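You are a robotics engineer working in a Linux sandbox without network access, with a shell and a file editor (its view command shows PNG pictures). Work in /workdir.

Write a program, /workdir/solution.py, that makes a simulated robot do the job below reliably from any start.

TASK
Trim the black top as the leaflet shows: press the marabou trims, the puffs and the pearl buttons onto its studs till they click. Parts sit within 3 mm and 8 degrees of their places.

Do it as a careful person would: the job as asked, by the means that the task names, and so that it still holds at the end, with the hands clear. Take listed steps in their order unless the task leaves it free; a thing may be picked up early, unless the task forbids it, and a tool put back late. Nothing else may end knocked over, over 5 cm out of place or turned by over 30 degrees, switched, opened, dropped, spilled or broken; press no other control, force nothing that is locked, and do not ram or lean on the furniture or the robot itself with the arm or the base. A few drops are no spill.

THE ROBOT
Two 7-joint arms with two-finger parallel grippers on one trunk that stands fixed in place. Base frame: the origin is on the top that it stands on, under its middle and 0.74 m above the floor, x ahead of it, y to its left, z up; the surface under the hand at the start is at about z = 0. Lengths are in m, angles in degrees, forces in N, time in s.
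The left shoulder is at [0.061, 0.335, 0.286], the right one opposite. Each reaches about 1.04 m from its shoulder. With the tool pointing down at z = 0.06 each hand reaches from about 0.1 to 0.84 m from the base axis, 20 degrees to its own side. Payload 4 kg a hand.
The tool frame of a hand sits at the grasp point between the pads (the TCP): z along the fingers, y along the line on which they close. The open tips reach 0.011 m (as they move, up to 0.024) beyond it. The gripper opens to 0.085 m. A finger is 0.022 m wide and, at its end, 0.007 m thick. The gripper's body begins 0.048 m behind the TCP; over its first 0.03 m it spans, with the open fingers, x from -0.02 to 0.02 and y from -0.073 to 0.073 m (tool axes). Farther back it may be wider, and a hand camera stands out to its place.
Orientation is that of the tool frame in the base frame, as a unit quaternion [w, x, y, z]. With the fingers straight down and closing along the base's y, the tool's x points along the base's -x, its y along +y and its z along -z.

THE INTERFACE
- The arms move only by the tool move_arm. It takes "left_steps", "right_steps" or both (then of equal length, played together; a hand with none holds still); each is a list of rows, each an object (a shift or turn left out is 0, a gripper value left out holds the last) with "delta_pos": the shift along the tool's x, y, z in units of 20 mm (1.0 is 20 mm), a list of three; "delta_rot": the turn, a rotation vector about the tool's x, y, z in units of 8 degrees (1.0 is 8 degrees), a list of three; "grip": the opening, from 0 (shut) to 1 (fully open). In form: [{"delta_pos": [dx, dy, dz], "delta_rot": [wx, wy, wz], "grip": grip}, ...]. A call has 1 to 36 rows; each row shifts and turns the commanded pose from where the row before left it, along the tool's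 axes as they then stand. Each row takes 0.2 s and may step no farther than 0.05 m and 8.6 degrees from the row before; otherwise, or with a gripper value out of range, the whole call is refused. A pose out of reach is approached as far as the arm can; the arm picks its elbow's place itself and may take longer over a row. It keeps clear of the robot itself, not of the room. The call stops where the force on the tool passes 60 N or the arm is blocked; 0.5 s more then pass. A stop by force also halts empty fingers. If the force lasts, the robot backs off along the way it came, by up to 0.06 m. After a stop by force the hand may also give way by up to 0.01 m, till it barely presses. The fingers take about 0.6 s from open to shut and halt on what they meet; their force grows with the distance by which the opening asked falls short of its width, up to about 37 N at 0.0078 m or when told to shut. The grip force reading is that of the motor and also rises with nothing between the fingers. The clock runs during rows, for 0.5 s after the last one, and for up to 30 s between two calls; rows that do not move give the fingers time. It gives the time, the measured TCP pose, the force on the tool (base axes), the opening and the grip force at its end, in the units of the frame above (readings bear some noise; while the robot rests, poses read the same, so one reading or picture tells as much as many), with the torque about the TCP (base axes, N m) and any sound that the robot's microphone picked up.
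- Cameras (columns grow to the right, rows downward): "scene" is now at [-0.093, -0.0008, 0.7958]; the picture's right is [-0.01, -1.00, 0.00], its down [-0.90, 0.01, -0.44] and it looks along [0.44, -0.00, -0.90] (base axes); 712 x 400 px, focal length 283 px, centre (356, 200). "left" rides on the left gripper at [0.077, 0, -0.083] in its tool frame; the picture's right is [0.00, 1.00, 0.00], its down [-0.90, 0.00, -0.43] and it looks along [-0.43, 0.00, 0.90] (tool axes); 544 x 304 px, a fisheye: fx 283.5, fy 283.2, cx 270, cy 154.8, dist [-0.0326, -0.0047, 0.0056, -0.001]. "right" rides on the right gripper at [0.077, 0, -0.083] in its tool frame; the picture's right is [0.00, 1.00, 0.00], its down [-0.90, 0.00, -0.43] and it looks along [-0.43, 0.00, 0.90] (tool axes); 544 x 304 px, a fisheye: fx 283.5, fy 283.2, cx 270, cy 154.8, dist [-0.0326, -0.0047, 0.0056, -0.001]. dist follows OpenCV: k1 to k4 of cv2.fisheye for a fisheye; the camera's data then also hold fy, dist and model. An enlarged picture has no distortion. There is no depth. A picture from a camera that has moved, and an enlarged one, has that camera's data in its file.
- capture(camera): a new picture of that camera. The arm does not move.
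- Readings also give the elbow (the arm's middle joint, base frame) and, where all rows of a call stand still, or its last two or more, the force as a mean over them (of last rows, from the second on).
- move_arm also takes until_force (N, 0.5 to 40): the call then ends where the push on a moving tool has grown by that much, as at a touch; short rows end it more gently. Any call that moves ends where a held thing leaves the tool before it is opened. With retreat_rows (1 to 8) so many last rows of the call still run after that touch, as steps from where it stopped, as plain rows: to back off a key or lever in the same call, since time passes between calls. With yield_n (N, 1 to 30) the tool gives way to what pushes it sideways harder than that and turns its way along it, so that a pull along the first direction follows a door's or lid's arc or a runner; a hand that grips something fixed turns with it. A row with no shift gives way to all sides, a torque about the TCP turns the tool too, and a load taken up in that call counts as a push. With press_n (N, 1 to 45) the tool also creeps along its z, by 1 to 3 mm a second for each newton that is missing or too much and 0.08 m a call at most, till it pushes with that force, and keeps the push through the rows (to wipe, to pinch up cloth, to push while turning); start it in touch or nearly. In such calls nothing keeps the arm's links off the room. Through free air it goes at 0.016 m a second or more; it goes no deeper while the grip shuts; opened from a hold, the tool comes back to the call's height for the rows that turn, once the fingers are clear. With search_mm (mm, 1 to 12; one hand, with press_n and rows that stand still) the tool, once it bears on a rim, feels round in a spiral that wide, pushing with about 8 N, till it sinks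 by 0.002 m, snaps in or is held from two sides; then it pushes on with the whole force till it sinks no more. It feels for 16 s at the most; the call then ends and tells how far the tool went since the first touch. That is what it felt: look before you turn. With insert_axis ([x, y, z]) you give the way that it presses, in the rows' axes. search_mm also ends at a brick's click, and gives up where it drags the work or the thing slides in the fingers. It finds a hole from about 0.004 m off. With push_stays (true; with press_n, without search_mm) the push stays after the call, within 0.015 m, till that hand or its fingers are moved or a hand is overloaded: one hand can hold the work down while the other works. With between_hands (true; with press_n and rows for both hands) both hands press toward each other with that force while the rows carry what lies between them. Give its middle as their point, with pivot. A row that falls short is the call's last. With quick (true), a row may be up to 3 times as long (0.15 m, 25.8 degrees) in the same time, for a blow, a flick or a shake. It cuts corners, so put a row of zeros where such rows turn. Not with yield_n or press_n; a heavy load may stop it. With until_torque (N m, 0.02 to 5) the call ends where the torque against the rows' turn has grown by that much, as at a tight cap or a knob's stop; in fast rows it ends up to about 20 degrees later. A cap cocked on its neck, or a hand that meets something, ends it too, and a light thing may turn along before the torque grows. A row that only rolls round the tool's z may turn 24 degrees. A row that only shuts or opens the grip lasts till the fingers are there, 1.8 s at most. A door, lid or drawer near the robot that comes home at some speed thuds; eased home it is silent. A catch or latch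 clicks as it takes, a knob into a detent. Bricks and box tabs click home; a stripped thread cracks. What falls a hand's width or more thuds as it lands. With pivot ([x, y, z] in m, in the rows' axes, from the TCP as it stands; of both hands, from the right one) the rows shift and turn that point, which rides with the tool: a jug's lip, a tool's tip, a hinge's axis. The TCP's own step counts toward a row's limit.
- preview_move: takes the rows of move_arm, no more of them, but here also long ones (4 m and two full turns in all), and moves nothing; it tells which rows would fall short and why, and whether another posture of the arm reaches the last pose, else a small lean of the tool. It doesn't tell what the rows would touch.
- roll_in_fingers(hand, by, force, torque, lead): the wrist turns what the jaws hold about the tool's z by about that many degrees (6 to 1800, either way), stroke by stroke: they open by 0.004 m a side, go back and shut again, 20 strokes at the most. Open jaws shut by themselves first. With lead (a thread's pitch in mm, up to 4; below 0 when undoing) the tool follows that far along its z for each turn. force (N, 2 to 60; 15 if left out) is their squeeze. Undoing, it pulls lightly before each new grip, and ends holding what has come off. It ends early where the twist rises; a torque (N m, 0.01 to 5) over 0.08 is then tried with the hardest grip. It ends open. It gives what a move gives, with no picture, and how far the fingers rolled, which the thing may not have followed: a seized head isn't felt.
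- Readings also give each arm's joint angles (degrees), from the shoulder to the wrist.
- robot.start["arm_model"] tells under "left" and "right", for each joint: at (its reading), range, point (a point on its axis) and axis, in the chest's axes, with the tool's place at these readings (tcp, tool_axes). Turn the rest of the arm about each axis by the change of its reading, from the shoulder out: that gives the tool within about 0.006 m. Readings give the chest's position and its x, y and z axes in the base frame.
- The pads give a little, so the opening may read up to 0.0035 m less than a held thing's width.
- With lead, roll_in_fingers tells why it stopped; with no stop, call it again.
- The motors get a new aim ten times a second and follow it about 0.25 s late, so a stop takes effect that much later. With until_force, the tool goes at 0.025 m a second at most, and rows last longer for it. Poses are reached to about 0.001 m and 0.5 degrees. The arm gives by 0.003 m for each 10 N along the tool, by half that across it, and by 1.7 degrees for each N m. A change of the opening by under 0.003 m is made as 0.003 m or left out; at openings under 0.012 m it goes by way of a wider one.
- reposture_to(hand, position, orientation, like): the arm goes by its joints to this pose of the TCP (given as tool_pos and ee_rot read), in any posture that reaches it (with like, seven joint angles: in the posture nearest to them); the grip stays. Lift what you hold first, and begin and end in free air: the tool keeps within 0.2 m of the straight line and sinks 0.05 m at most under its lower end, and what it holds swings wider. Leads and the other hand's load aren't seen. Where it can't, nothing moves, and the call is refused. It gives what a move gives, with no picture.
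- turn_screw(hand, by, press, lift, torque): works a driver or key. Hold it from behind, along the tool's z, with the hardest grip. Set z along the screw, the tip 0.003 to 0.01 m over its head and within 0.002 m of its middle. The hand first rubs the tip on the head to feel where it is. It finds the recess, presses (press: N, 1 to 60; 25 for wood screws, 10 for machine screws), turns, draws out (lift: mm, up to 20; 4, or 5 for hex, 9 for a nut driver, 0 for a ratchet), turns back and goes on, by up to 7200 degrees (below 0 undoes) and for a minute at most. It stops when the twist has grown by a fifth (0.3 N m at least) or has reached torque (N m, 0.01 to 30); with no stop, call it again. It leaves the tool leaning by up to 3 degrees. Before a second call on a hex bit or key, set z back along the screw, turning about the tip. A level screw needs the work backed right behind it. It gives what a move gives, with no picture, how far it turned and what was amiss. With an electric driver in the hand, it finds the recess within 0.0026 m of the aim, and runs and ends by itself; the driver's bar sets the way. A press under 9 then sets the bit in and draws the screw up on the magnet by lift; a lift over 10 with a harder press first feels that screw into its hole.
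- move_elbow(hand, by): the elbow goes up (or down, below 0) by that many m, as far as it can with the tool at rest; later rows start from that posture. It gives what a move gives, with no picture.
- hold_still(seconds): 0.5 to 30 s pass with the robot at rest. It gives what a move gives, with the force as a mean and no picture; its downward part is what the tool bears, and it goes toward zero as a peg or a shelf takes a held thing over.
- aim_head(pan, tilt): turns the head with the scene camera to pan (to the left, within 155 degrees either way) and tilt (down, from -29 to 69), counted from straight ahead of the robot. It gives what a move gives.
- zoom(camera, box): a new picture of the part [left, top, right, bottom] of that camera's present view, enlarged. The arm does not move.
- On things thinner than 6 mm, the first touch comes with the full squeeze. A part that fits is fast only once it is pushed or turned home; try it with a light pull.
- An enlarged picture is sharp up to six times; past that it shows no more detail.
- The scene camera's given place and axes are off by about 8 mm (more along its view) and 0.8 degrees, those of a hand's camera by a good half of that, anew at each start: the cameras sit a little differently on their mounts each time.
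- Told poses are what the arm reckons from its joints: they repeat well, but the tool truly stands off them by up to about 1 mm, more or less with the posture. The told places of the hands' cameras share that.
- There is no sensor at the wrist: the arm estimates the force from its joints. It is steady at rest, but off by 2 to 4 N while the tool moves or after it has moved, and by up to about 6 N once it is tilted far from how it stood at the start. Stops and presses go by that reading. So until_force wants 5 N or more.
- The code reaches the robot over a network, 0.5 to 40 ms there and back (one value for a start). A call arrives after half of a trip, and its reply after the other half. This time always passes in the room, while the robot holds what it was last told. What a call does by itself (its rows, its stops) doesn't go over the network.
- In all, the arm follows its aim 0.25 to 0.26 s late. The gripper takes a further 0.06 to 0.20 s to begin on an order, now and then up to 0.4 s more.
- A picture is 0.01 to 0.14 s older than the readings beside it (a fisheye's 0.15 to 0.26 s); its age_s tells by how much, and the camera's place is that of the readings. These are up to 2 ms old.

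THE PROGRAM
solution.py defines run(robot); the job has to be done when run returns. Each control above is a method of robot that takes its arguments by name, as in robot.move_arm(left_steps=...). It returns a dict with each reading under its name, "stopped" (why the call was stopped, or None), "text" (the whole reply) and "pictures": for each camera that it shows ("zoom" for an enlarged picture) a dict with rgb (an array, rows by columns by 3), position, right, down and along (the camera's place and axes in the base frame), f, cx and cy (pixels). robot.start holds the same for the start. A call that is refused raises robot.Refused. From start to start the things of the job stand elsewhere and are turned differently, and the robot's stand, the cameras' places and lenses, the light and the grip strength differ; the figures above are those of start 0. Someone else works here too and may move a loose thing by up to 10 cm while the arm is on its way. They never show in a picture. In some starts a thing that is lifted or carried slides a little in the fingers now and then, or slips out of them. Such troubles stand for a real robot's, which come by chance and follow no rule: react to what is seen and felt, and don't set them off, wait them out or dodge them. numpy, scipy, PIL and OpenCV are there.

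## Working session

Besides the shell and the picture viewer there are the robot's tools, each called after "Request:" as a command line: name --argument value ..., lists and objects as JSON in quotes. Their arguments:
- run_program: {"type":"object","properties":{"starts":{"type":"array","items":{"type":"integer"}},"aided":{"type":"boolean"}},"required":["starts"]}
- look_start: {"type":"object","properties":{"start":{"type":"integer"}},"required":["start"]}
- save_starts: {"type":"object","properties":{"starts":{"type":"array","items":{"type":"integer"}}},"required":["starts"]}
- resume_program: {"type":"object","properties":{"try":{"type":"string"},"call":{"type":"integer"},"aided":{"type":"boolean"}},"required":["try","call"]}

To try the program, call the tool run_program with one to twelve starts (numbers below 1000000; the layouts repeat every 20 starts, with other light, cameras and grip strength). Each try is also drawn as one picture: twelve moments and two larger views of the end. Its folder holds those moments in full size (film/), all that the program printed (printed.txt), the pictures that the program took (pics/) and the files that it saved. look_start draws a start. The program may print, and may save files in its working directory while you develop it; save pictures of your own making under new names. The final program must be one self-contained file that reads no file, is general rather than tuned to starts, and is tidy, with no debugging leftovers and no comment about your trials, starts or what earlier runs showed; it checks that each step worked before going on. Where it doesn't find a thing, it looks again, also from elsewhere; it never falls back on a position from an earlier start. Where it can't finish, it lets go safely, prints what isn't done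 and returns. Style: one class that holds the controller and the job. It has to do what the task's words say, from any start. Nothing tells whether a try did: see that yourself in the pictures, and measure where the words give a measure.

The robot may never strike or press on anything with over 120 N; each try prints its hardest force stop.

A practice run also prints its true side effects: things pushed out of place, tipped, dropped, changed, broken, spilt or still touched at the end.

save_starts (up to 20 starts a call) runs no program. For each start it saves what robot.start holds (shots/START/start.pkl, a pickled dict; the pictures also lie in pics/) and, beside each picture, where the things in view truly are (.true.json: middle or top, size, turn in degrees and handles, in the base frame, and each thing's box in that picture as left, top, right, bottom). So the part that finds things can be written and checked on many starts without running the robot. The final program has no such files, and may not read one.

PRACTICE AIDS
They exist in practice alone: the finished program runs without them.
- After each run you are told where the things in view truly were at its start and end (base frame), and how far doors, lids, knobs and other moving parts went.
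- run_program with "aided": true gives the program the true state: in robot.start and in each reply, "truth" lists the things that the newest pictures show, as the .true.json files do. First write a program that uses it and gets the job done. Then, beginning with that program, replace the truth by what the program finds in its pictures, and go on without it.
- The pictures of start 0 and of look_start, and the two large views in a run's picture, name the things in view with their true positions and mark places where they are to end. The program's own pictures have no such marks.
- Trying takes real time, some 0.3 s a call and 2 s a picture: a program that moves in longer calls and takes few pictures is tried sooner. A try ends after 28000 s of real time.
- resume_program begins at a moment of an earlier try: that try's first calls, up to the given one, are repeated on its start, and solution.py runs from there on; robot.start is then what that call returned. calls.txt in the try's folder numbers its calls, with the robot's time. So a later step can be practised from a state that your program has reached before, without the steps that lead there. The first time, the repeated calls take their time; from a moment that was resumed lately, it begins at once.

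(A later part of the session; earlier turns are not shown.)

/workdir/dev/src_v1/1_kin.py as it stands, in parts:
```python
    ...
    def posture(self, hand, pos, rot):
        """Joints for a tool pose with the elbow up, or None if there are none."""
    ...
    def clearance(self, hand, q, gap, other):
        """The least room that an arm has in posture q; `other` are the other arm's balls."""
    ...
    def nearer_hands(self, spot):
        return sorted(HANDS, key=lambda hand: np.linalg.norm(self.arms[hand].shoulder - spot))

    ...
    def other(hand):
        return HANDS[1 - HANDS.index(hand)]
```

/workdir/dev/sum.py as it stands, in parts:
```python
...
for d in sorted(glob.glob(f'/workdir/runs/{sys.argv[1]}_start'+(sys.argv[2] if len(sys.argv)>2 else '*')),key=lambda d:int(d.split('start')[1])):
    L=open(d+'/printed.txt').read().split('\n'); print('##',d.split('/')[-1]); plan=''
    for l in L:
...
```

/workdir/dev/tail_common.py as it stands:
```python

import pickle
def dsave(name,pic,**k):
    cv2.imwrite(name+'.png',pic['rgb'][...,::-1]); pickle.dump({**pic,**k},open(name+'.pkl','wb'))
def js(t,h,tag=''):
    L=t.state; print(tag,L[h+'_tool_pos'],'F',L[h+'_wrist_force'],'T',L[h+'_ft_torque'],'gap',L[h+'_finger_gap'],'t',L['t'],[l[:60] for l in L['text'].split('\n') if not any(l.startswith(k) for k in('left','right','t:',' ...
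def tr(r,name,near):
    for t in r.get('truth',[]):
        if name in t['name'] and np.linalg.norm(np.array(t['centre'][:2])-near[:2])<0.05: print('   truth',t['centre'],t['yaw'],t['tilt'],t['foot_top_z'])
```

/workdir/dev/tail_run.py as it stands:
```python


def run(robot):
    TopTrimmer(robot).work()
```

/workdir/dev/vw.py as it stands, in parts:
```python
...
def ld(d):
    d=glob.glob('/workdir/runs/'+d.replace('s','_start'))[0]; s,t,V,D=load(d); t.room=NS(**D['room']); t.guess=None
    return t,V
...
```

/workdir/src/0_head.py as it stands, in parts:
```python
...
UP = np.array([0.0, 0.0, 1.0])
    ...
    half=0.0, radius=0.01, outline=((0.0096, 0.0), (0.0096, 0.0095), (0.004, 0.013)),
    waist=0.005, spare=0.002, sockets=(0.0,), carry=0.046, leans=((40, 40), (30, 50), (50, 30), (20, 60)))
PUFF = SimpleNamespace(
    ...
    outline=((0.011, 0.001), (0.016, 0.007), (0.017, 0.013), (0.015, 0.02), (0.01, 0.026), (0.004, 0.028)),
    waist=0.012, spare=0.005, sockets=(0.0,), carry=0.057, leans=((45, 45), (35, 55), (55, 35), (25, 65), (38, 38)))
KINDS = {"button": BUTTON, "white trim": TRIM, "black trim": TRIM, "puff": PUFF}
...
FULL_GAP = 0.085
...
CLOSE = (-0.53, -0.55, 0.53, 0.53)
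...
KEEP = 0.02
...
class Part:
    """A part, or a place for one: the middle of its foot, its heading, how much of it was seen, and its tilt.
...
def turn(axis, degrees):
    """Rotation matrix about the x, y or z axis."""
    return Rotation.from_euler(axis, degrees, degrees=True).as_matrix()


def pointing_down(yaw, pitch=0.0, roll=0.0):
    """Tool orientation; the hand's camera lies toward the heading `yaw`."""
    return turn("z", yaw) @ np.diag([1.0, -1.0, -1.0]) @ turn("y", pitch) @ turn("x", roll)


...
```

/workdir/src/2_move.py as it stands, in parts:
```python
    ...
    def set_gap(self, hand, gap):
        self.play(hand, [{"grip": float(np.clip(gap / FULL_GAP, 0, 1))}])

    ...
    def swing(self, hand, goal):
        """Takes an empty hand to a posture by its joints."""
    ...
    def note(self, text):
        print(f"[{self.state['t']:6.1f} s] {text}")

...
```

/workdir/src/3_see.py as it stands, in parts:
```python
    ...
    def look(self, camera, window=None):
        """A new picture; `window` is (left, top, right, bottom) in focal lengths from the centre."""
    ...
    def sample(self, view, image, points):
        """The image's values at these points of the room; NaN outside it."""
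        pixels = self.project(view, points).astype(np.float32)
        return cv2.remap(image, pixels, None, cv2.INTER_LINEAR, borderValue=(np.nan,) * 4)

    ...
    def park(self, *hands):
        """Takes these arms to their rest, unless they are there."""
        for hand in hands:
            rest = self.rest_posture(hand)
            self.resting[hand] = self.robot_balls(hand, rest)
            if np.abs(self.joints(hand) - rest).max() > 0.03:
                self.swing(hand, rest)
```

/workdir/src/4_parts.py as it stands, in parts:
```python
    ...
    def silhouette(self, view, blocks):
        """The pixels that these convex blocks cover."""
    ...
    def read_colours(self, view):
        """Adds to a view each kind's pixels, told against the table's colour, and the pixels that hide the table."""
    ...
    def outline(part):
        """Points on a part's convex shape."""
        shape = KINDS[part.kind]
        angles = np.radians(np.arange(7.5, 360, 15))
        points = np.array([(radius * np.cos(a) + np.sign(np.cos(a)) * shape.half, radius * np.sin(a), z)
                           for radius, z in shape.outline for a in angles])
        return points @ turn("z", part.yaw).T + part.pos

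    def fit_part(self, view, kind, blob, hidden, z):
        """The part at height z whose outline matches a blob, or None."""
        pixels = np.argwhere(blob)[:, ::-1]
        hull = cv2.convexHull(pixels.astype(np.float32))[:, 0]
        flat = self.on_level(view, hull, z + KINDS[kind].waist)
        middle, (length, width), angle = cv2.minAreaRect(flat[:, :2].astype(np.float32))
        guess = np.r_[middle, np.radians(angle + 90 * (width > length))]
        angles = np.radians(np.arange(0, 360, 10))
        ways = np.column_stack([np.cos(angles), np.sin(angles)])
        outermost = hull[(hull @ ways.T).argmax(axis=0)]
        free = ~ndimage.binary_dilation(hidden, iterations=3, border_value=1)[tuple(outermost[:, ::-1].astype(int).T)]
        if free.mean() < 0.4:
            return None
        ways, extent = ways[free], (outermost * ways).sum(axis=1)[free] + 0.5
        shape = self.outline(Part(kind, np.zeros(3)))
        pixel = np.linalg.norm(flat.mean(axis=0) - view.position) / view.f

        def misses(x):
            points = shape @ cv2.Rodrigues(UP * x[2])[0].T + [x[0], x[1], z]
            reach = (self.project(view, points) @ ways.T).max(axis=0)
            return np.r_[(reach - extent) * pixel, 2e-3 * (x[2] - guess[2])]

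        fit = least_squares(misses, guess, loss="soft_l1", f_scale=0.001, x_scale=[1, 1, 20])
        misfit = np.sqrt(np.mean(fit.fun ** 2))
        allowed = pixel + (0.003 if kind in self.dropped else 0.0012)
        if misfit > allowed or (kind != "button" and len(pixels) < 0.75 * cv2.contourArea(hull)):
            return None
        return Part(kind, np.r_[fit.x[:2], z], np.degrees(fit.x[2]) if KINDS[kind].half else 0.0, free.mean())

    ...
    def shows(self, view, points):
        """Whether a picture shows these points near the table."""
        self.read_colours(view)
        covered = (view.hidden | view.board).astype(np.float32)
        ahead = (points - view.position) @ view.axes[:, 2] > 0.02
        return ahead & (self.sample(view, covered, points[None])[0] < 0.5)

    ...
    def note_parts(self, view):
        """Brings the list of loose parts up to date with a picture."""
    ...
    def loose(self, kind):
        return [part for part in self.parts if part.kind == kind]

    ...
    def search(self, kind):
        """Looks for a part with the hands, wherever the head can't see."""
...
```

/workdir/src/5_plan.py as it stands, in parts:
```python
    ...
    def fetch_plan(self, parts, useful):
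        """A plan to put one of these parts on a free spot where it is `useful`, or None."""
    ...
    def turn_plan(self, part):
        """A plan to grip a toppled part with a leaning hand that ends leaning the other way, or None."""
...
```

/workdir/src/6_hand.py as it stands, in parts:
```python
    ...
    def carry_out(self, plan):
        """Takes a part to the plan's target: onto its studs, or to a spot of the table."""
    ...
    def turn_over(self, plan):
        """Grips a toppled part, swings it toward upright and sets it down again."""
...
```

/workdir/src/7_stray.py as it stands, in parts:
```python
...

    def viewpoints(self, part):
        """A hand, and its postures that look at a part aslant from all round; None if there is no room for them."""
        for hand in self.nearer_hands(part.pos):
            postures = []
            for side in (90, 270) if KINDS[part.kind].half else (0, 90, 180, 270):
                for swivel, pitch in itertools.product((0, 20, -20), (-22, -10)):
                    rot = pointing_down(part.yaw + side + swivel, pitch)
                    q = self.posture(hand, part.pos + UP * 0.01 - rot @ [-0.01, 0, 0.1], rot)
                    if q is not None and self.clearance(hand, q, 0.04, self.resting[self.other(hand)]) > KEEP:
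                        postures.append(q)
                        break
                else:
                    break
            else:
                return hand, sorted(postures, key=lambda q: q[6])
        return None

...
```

View /workdir/v/a.png

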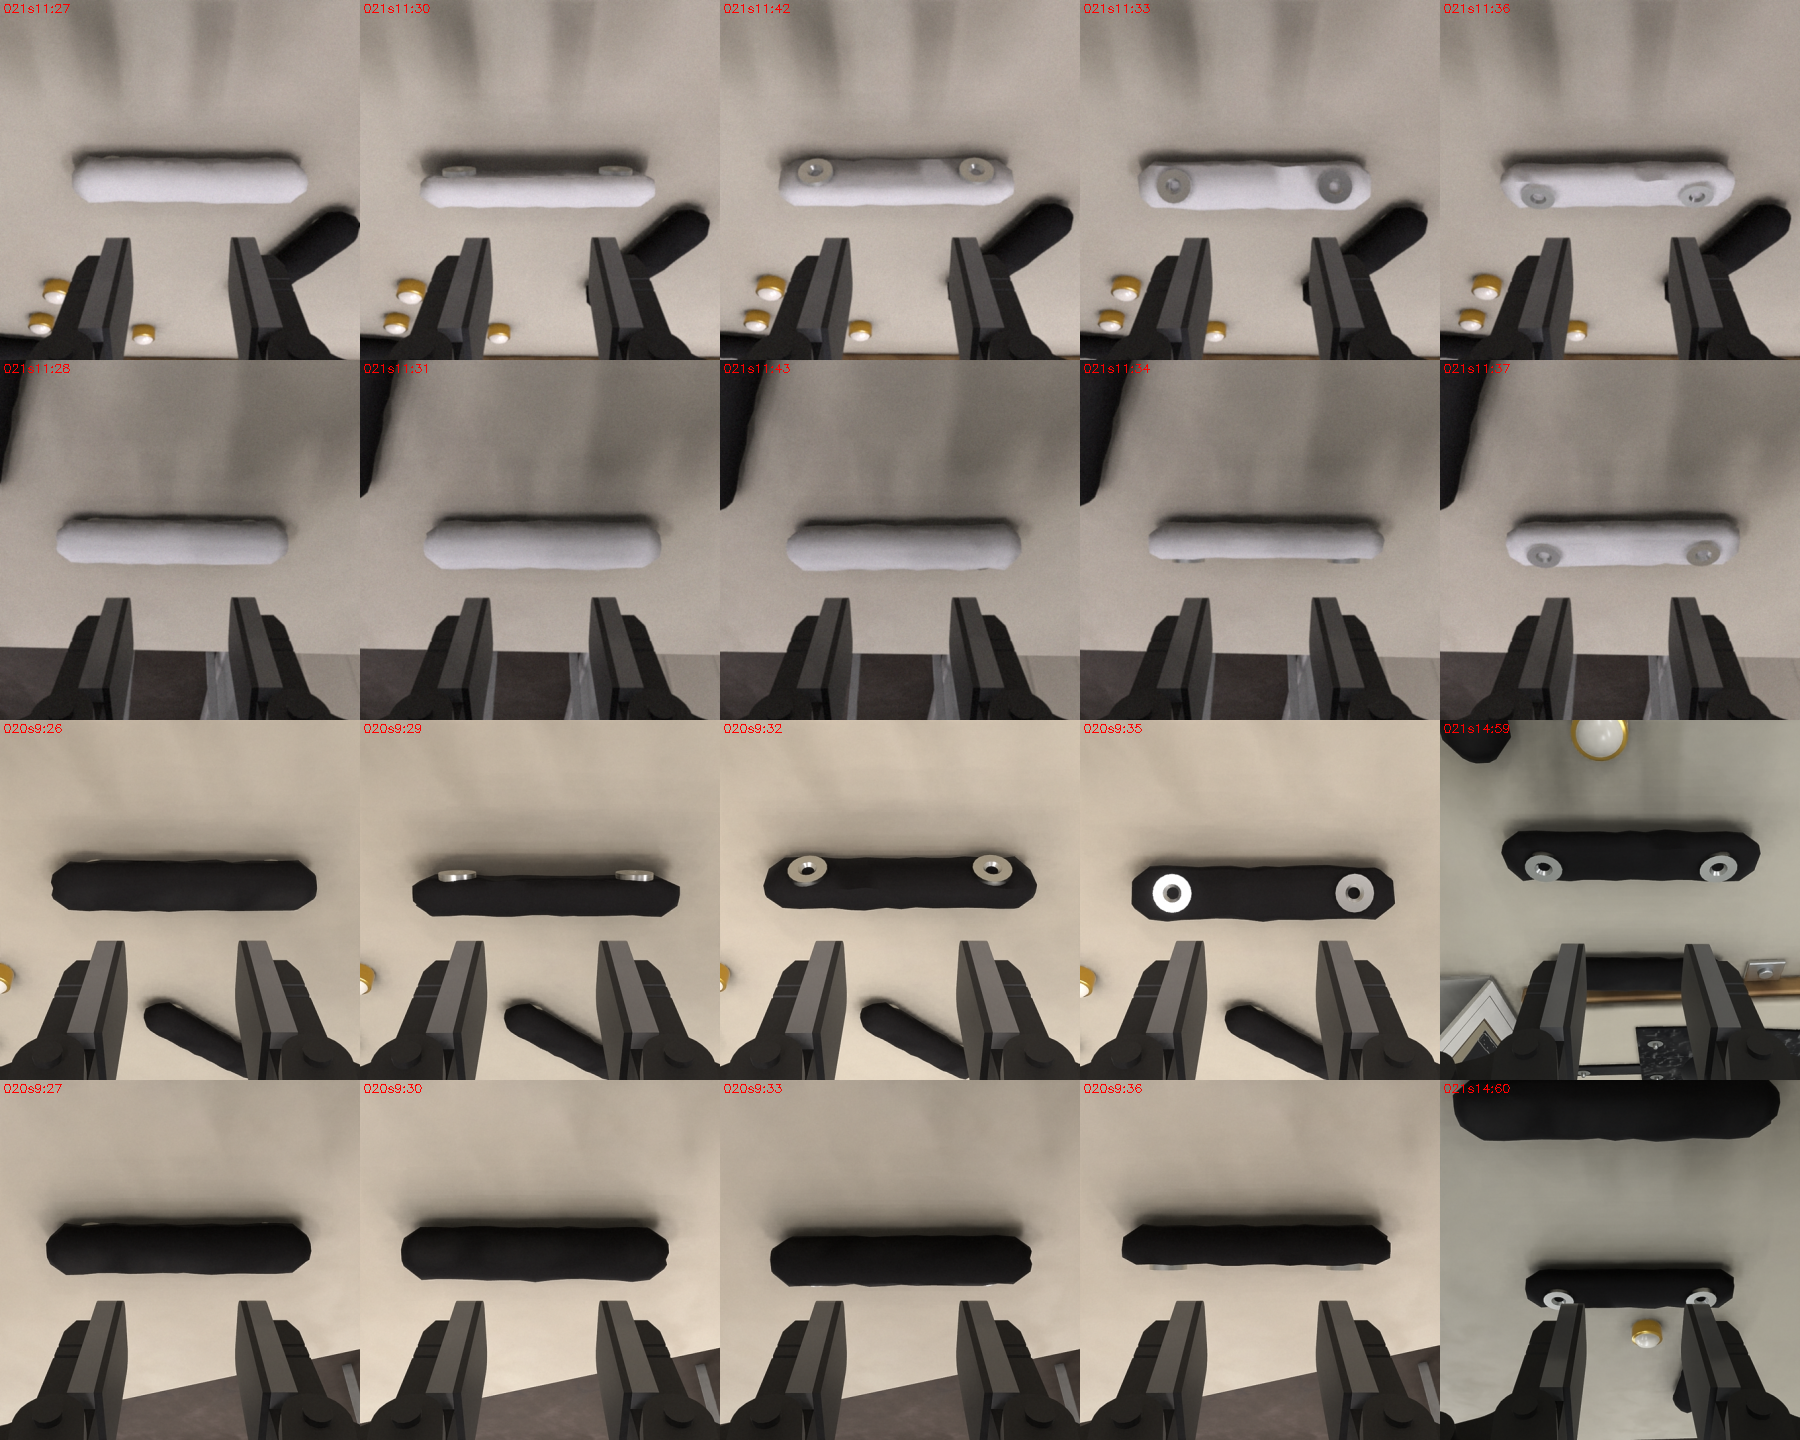

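```bash
cd /workdir; python3 - <<'EOF'
def sub(f,a,b):
    s=open(f).read(); assert s.count(a)==1,(f,a,s.count(a)); open(f,'w').write(s.replace(a,b))
f='src/7_stray.py'
s=open(f).read(); i=s.index('    def viewpoints(')
s=s[:i]+'''    # ------------------------------------------------------------------ parts that have toppled

    def viewpoints(self, part):
        """A hand, and its postures that look at a part aslant from all round; None if there is no room for them."""
        for hand in self.nearer_hands(part.pos):
            postures = []
            for side in (90, 270) if KINDS[part.kind].half else (0, 120, 240):
                for pitch, swivel in itertools.product((-22, -10), (0, 15, -15, 30, -30)):
                    rot = pointing_down(part.yaw + side + swivel, pitch)
                    q = self.posture(hand, part.pos + UP * 0.01 - rot @ [-0.01, 0, 0.1], rot)
                    if q is not None and self.clearance(hand, q, FULL_GAP, self.resting[self.other(hand)]) > KEEP:
                        postures.append(q)
                        break
                else:
                    break
            else:
                return hand, sorted(postures, key=lambda q: q[6])
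        return None

    def socket_marks(self, view, part):
        """How plainly a trim shows its sockets: they are all that changes sharply along its length."""
        along, across = turn("z", part.yaw)[:, 0], np.cross(turn("z", part.yaw)[:, 0], view.position - part.pos)
        xs, ys = np.meshgrid(np.arange(-0.06, 0.06, 0.0004), np.arange(-0.012, 0.012, 0.0004), indexing="ij")
        strip = part.pos + UP * 0.01 + xs[..., None] * along + ys[..., None] * across / np.linalg.norm(across)
        image = np.log(view.rgb.astype(np.float32).mean(axis=2) + 60)
        change = np.abs(ndimage.gaussian_filter(self.sample(view, image, strip), 1.5, order=(1, 0)))
        sockets, middle = (np.nanmean(change[np.abs(np.abs(xs[:, 0]) - at) < 0.008], axis=0) for at in (0.035, 0.013))
        return ndimage.uniform_filter1d(sockets - middle, 25).max()

    def cap_mismatch(self, view, part):
        """How badly a round part, lying so, explains the pixels of its colour, among which its cap is missing."""
        shape = KINDS[part.kind]
        height = shape.outline[-1][1]
        facing = turn("z", part.yaw) @ turn("y", part.tilt)
        middle = part.pos + UP * (shape.radius if part.tilt == 90 else height / 2)
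        ring = np.array([turn("z", angle)[:, 0] for angle in range(0, 360, 20)])
        body, cap = (np.vstack([ring * radius + UP * (z - height / 2) for radius, z in rings]) @ facing.T + middle
                     for rings in (shape.body, shape.cap))
        drawn = self.silhouette(view, [body])
        if (cap.mean(axis=0) - middle) @ (view.position - middle) > 0:
            drawn &= ~self.silhouette(view, [cap])
        top, left = np.argwhere(drawn).min(axis=0) - 4
        bottom, right = np.argwhere(drawn).max(axis=0) + 5
        reach = int(0.02 * view.f)
        seen = np.pad(view.masks[part.kind], reach)[top:bottom + 2 * reach, left:right + 2 * reach]
        misses = cv2.matchTemplate(np.float32(seen), np.float32(drawn[top:bottom, left:right]), cv2.TM_SQDIFF)
        return misses.min() / view.f ** 2

    def judge(self, views, part):
        """A part as these pictures from all round it show it, with its tilt."""
        sightings = []
        for view in views:
            self.note_parts(view)
            sightings += [other for other in self.loose(part.kind) if other not in sightings + [part]
                          and np.linalg.norm(other.pos - part.pos) < 0.035][:1]
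        if len(sightings) < len(views) or np.ptp([other.pos for other in sightings], axis=0).max() > 0.012:
            raise RuntimeError(f"the {part.kind} isn't seen where it lay")
        part = sightings[-1]
        part.pos = np.mean([other.pos for other in sightings], axis=0)
        if KINDS[part.kind].half:
            marks = [self.socket_marks(view, part) for view in views]
            self.marks = marks
            side = (views[np.argmax(marks)].position - part.pos) @ turn("z", part.yaw)[:, 1]
            part.yaw += 180 * (side < 0)
            part.tilt = 0 if max(marks) < 0.003 else 180 if min(marks) > 0.6 * max(marks) else 90
        else:
            lies = [(0, 0), (0, 180)] + [(yaw, 90) for yaw in range(0, 360, 10)]
            misses = [sum(self.cap_mismatch(view, replace(part, yaw=yaw, tilt=tilt)) for view in views) for yaw, tilt in lies]
            self.marks = np.r_[misses[:2], min(misses[2:])] * 1e3
            part.yaw, part.tilt = lies[np.argmin(misses)]
        return part

    def inspect(self, part, hand, postures):
        """Looks at a part from all round, to learn which way up it lies."""
        self.park(self.other(hand))
        self.set_gap(hand, FULL_GAP)
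        views = []
        for q in postures:
            self.swing(hand, q)
            views.append(self.look(hand, CLOSE))
        part = self.judge(views, part)
        self.note(f"the {part.kind} lies {'toppled' if part.tilt else 'upright'}")

    def handy(self, part):
        """Whether a part could be looked at and turned where it lies, even if it lay a little askew."""
        return self.viewpoints(part) and (not part.tilt or all(
            self.turn_plan(replace(part, yaw=part.yaw + swivel)) for swivel in (-6, 6)))

    def stand_up(self, part):
        """One step toward having a part upright: looks which way up it lies, turns it, or makes room for that."""
        if part.tilt is None:
            viewpoints = self.viewpoints(part)
            if viewpoints:
                return self.inspect(part, *viewpoints)
        else:
            plan = self.turn_plan(part)
            if plan:
                return self.turn_over(plan)
        plan = self.fetch_plan([part], self.handy)
        if not plan:
            raise RuntimeError(f"there is no room to stand the {part.kind} up")
        return self.carry_out(plan)
'''
open(f,'w').write(s)
h='src/0_head.py'
sub(h,'''    waist=0.005, spare''','''    body=((0.0098, 0.0), (0.0098, 0.0095)), cap=((0.008, 0.0095), (0.006, 0.0118), (0.002, 0.013)),
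    waist=0.005, spare''')
sub(h,'''    waist=0.012, spare''','''    body=((0.011, 0.002), (0.016, 0.007), (0.0175, 0.014), (0.015, 0.021), (0.01, 0.026), (0.004, 0.028)),
    cap=((0.01, 0.0), (0.01, 0.002)),
    waist=0.012, spare''')
sub('src/4_parts.py','''        if misfit > allowed or (kind != "button" and len(pixels) < 0.75 * cv2.contourArea(hull)):''',
'''        if misfit > allowed or len(pixels) < {"button": 0.0, "puff": 0.55}.get(kind, 0.7) * cv2.contourArea(hull):''')
sub('src/4_parts.py','''        return ahead & (self.sample(view, covered, points[None])[0] < 0.5)''','''        return ahead & (self.sample(view, covered, points[None])[0] < 0.5) if len(points) else ahead''')
EOF
cd dev; cat > t17.py <<'EOF'
from vw import *
import re
for d in sorted(glob.glob('/workdir/runs/02[01]_start*')):
    name=d[14:].replace('_start','s'); t,V=ld(name); t.dropped=set(KINDS)
    for u in V[1:7]: t.read_colours(u)
    for l in open(d+'/printed.txt'):
        m=re.search(r'PICS (.*) #(\d+)-(\d+) est \[(.*?)\] yaw (\S+) true \[(.*?)\] yaw (\S+) tilt (\d+)',l)
        if not m: continue
        k=m[1]; vs=V[int(m[2]):int(m[3])+1]; true=np.array(eval(m[6]))
        if len(vs)<2: continue
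        if len(vs)==4: vs=vs[:3]
        t.parts=[]; p=Part(k,np.array(m[4].split(),float),float(m[5]),tilt=None)
        try: q=t.judge(vs,p); print(name,m[2],k,'true',m[8],'->',q.tilt,'yaw',round(q.yaw)%360,'(plan',int(m[5])%360,')',(np.array(t.marks)*(1e3 if 'trim' in k else 1)).round(2),'err',((q.pos-true)[:2]*1e3).round(1))
        except RuntimeError as e: print(name,m[2],k,'true',m[8],e)
EOF
python3 t17.py | sort -k3,4 -k5,6n -s
```

```text
020s14 37 black trim true 0 -> 0 yaw 176 (plan 175 ) [1.36 1.21] err [-0.3  0.1]
020s14 40 black trim true 180 -> 180 yaw 355 (plan 175 ) [41.26 42.4 ] err [-0.7  1.4]
020s14 43 black trim true 180 -> 180 yaw 354 (plan 174 ) [35.1  44.75] err [-0.5  0.8]
020s14 46 black trim true 180 -> 180 yaw 354 (plan 173 ) [33.82 44.46] err [-0.7  0. ]
020s9 26 black trim true 0 -> 0 yaw 336 (plan 336 ) [0.39 1.51] err [0.4 0.7]
020s9 29 black trim true 54 -> 90 yaw 157 (plan 336 ) [14.35  0.49] err [0.1 1.8]
020s9 32 black trim true 90 -> 90 yaw 158 (plan 337 ) [39.01  0.35] err [ 0.  -0.2]
020s9 35 black trim true 135 -> 90 yaw 156 (plan 336 ) [53.94  2.5 ] err [0.6 0.4]
021s14 56 black trim true 0 -> 0 yaw 176 (plan 175 ) [2.63 1.72] err [-0.4 -0.1]
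021s14 59 black trim true 180 -> 180 yaw 176 (plan 175 ) [41.13 39.48] err [0.1 0. ]
021s14 62 black trim true 90 -> 90 yaw 356 (plan 356 ) [ 0.42 38.92] err [-0.   1.8]
021s14 65 black trim true 180 -> 180 yaw 177 (plan 356 ) [40.27 39.06] err [-0.5  0.8]
021s11 21 button true 0 -> 0 yaw 0 (plan 0 ) [ 1.72 13.63 11.92] err [-0.7  1. ]
021s14 27 button true 0 -> 0 yaw 0 (plan 0 ) [ 1.37 12.97 11.26] err [-0.7  0.9]
021s14 47 button true 0 -> 0 yaw 0 (plan 240 ) [ 1.36 12.38 10.32] err [-0.8  0.1]
021s3 37 button true 0 -> 0 yaw 0 (plan 0 ) [ 1.35 13.45 11.92] err [ 0.1 -0.1]
021s9 34 button true 0 -> 0 yaw 0 (plan 0 ) [ 1.47 13.48 11.8 ] err [-0.  1.]
021s9 54 button true 0 -> 0 yaw 0 (plan 270 ) [ 1.46 13.1  11.62] err [0.9 0.1]
021s14 32 button true 90 -> 90 yaw 240 (plan 60 ) [13.67  8.44  1.54] err [-1.3  2.1]
021s14 42 button true 90 -> 90 yaw 240 (plan 240 ) [13.75  8.42  1.01] err [-0.8  2.2]
021s3 42 button true 90 -> 90 yaw 210 (plan 30 ) [14.31  8.98  0.96] err [0.9 2.6]
021s3 52 button true 90 -> 90 yaw 210 (plan 210 ) [14.    8.98  0.96] err [1.1 1.9]
021s9 39 button true 90 -> 90 yaw 270 (plan 90 ) [14.58 12.08  1.82] err [0.7 5.2]
021s9 49 button true 90 -> 90 yaw 270 (plan 270 ) [14.63 12.1   1.69] err [0.7 5.3]
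021s14 37 button true 180 -> 180 yaw 0 (plan 60 ) [11.86  0.55  2.05] err [-1.1  0.2]
021s3 47 button true 180 -> 180 yaw 0 (plan 30 ) [12.09  0.44  1.98] err [-0.6  0.5]
021s9 44 button true 180 -> 180 yaw 0 (plan 90 ) [12.66  1.93  3.5 ] err [0.9 2.2]
021s14 17 puff true 0 -> 0 yaw 0 (plan 0 ) [ 2.42 16.69  5.27] err [-0.8 -0.3]
021s3 17 puff true 0 -> 0 yaw 0 (plan 0 ) [ 2.59 22.24  5.53] err [0.3 0.1]
021s9 17 puff true 0 -> 0 yaw 0 (plan 0 ) [ 2.44 17.38  6.63] err [-0.8 -2.3]
021s3 22 puff true 90 -> 90 yaw 240 (plan 60 ) [12.75 28.94  3.42] err [-1.8 -0.1]
021s9 22 puff true 90 -> 90 yaw 240 (plan 60 ) [14.46 28.46  4.2 ] err [-1.6 -4.7]
021s3 27 puff true 180 -> 180 yaw 0 (plan 60 ) [19.55  4.34 23.44] err [ 0.3 -0.4]
021s9 27 puff true 180 -> 180 yaw 0 (plan 60 ) [17.32  3.77 21.01] err [-0.7 -2.7]
020s11 17 white trim true 0 -> 0 yaw 158 (plan 338 ) [0.08 1.23] err [ 1.2 -1. ]
020s11 20 white trim true 54 the white trim isn't seen where it lay
020s11 23 white trim true 90 -> 90 yaw 159 (plan 339 ) [-0.   11.61] err [ 0.8 -1.5]
020s11 26 white trim true 135 -> 90 yaw 158 (plan 338 ) [ 3.12 20.18] err [ 1.4 -1. ]
020s14 17 white trim true 0 -> 0 yaw 145 (plan 325 ) [0.13 1.88] err [-1.7 -1.3]
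020s14 20 white trim true 54 -> 90 yaw 145 (plan 325 ) [0.08 8.13] err [-2.6 -0.6]
020s14 23 white trim true 90 -> 90 yaw 146 (plan 326 ) [1.49 9.22] err [-2.5 -1.6]
020s14 26 white trim true 135 -> 90 yaw 145 (plan 326 ) [ 2.36 21.92] err [-2.9 -1.9]
020s14 29 white trim true 135 -> 90 yaw 145 (plan 326 ) [ 3.01 19.88] err [-3.1 -1.9]
020s14 32 white trim true 180 -> 180 yaw 326 (plan 326 ) [11.95 11.52] err [-1.8 -0.5]
020s14 35 white trim true 180 -> 180 yaw 327 (plan 327 ) [12.02 11.53] err [-1.7 -1. ]
020s3 17 white trim true 0 -> 0 yaw 136 (plan 137 ) [1.13 0.15] err [-0.8 -1. ]
020s3 20 white trim true 54 -> 90 yaw 315 (plan 136 ) [0.41 8.73] err [-0.3 -0.5]
020s3 23 white trim true 90 -> 90 yaw 315 (plan 135 ) [ 0.04 15.08] err [-0.3 -0. ]
020s9 17 white trim true 0 -> 0 yaw 142 (plan 142 ) [-0.06  1.64] err [-1.5 -3.2]
021s11 27 white trim true 0 -> 0 yaw 2 (plan 3 ) [0.14 0.58] err [-1.   0.9]
021s11 30 white trim true 54 -> 90 yaw 182 (plan 2 ) [5.11 0.06] err [-1.   0.3]
021s11 33 white trim true 135 -> 90 yaw 183 (plan 3 ) [13.6   4.62] err [-0.6  0.7]
021s11 36 white trim true 180 -> 180 yaw 3 (plan 3 ) [11.31 11.72] err [-0.9  0.6]
021s11 39 white trim true 135 -> 90 yaw 183 (plan 183 ) [13.8   4.54] err [-0.8  1.4]
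021s11 42 white trim true 90 the white trim isn't seen where it lay
021s11 45 white trim true 180 -> 180 yaw 2 (plan 182 ) [10.64 12.39] err [-1.1  1.7]
021s11 48 white trim true 135 -> 90 yaw 181 (plan 182 ) [13.72  4.18] err [-0.8  1.3]
021s11 51 white trim true 90 the white trim isn't seen where it lay
021s11 54 white trim true 90 the white trim isn't seen where it lay
021s11 57 white trim true 180 -> 180 yaw 1 (plan 181 ) [10.88 13.03] err [-1.4  1.8]
021s11 60 white trim true 135 -> 90 yaw 180 (plan 180 ) [13.39  4.51] err [-0.9  1. ]
021s9 60 white trim true 0 -> 0 yaw 128 (plan 131 ) [1.49 0.18] err [ 0.2 -0. ]
021s9 63 white trim true 54 -> 90 yaw 307 (plan 127 ) [0.06 8.36] err [0.3 0.4]
021s9 66 white trim true 90 -> 90 yaw 306 (plan 127 ) [ 0.14 14.77] err [ 0.4 -0.3]
021s9 69 white trim true 135 -> 180 yaw 125 (plan 126 ) [12.73 12.15] err [-1.1  0.1]
021s9 72 white trim true 180 -> 180 yaw 124 (plan 124 ) [13.33 10.62] err [-0.4 -0.3]
021s9 75 white trim true 135 -> 180 yaw 304 (plan 304 ) [11.61 11.88] err [-0.7  0.1]
021s9 78 white trim true 90 -> 90 yaw 305 (plan 305 ) [ 0.1  15.26] err [ 0.1 -0.1]
021s9 81 white trim true 90 -> 90 yaw 305 (plan 306 ) [ 0.04 14.9 ] err [-0.3 -0.4]
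021s9 84 white trim true 90 -> 90 yaw 305 (plan 305 ) [ 0.08 14.7 ] err [-0.3 -0.2]
021s9 87 white trim true 90 -> 90 yaw 305 (plan 306 ) [ 0.03 14.44] err [ 0.1 -0.4]
021s9 90 white trim true 90 -> 90 yaw 305 (plan 306 ) [-0.06 15.32] err [-0.1 -0.6]
```

```bash
cd /workdir; ls src dev; wc -l src/*; cat dev/build.sh
```

```text
dev:
aid_1.py
aid_2.py
aid_3.py
aid_4.py
aid_5.py
aid_6.py
aid_7.py
aid_8.py
aid_9.py
ba.py
base.py
build.sh
kin.py
off.py
ortho.py
sheet.py
src_v1
sum.py
t1.py
t10.py
t11.py
t12.py
t13.py
t14.py
t15.py
t16.py
t17.py
t2.py
t3.py
t4.py
t5.py
t6.py
t7.py
t8.py
t9.py
tail_common.py
tail_run.py
tile.py
vw.py

src:
0_head.py
1_kin.py
2_move.py
3_see.py
4_parts.py
5_plan.py
6_hand.py
7_stray.py
8_job.py
  135 src/0_head.py
  139 src/1_kin.py
  134 src/2_move.py
  195 src/3_see.py
  294 src/4_parts.py
  191 src/5_plan.py
  219 src/6_hand.py
  167 src/7_stray.py
   55 src/8_job.py
 1529 total
#!/bin/sh
# build.sh [tail]: solution.py from src (+ logging and an experiment tail); no argument = the final program
cd /workdir
if [ -n "$1" ]; then cat src/*.py dev/tail_common.py dev/aid_7.py $1 > solution.py; else cat src/*.py dev/tail_run.py > solution.py; fi
python3 -m py_compile solution.py
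```

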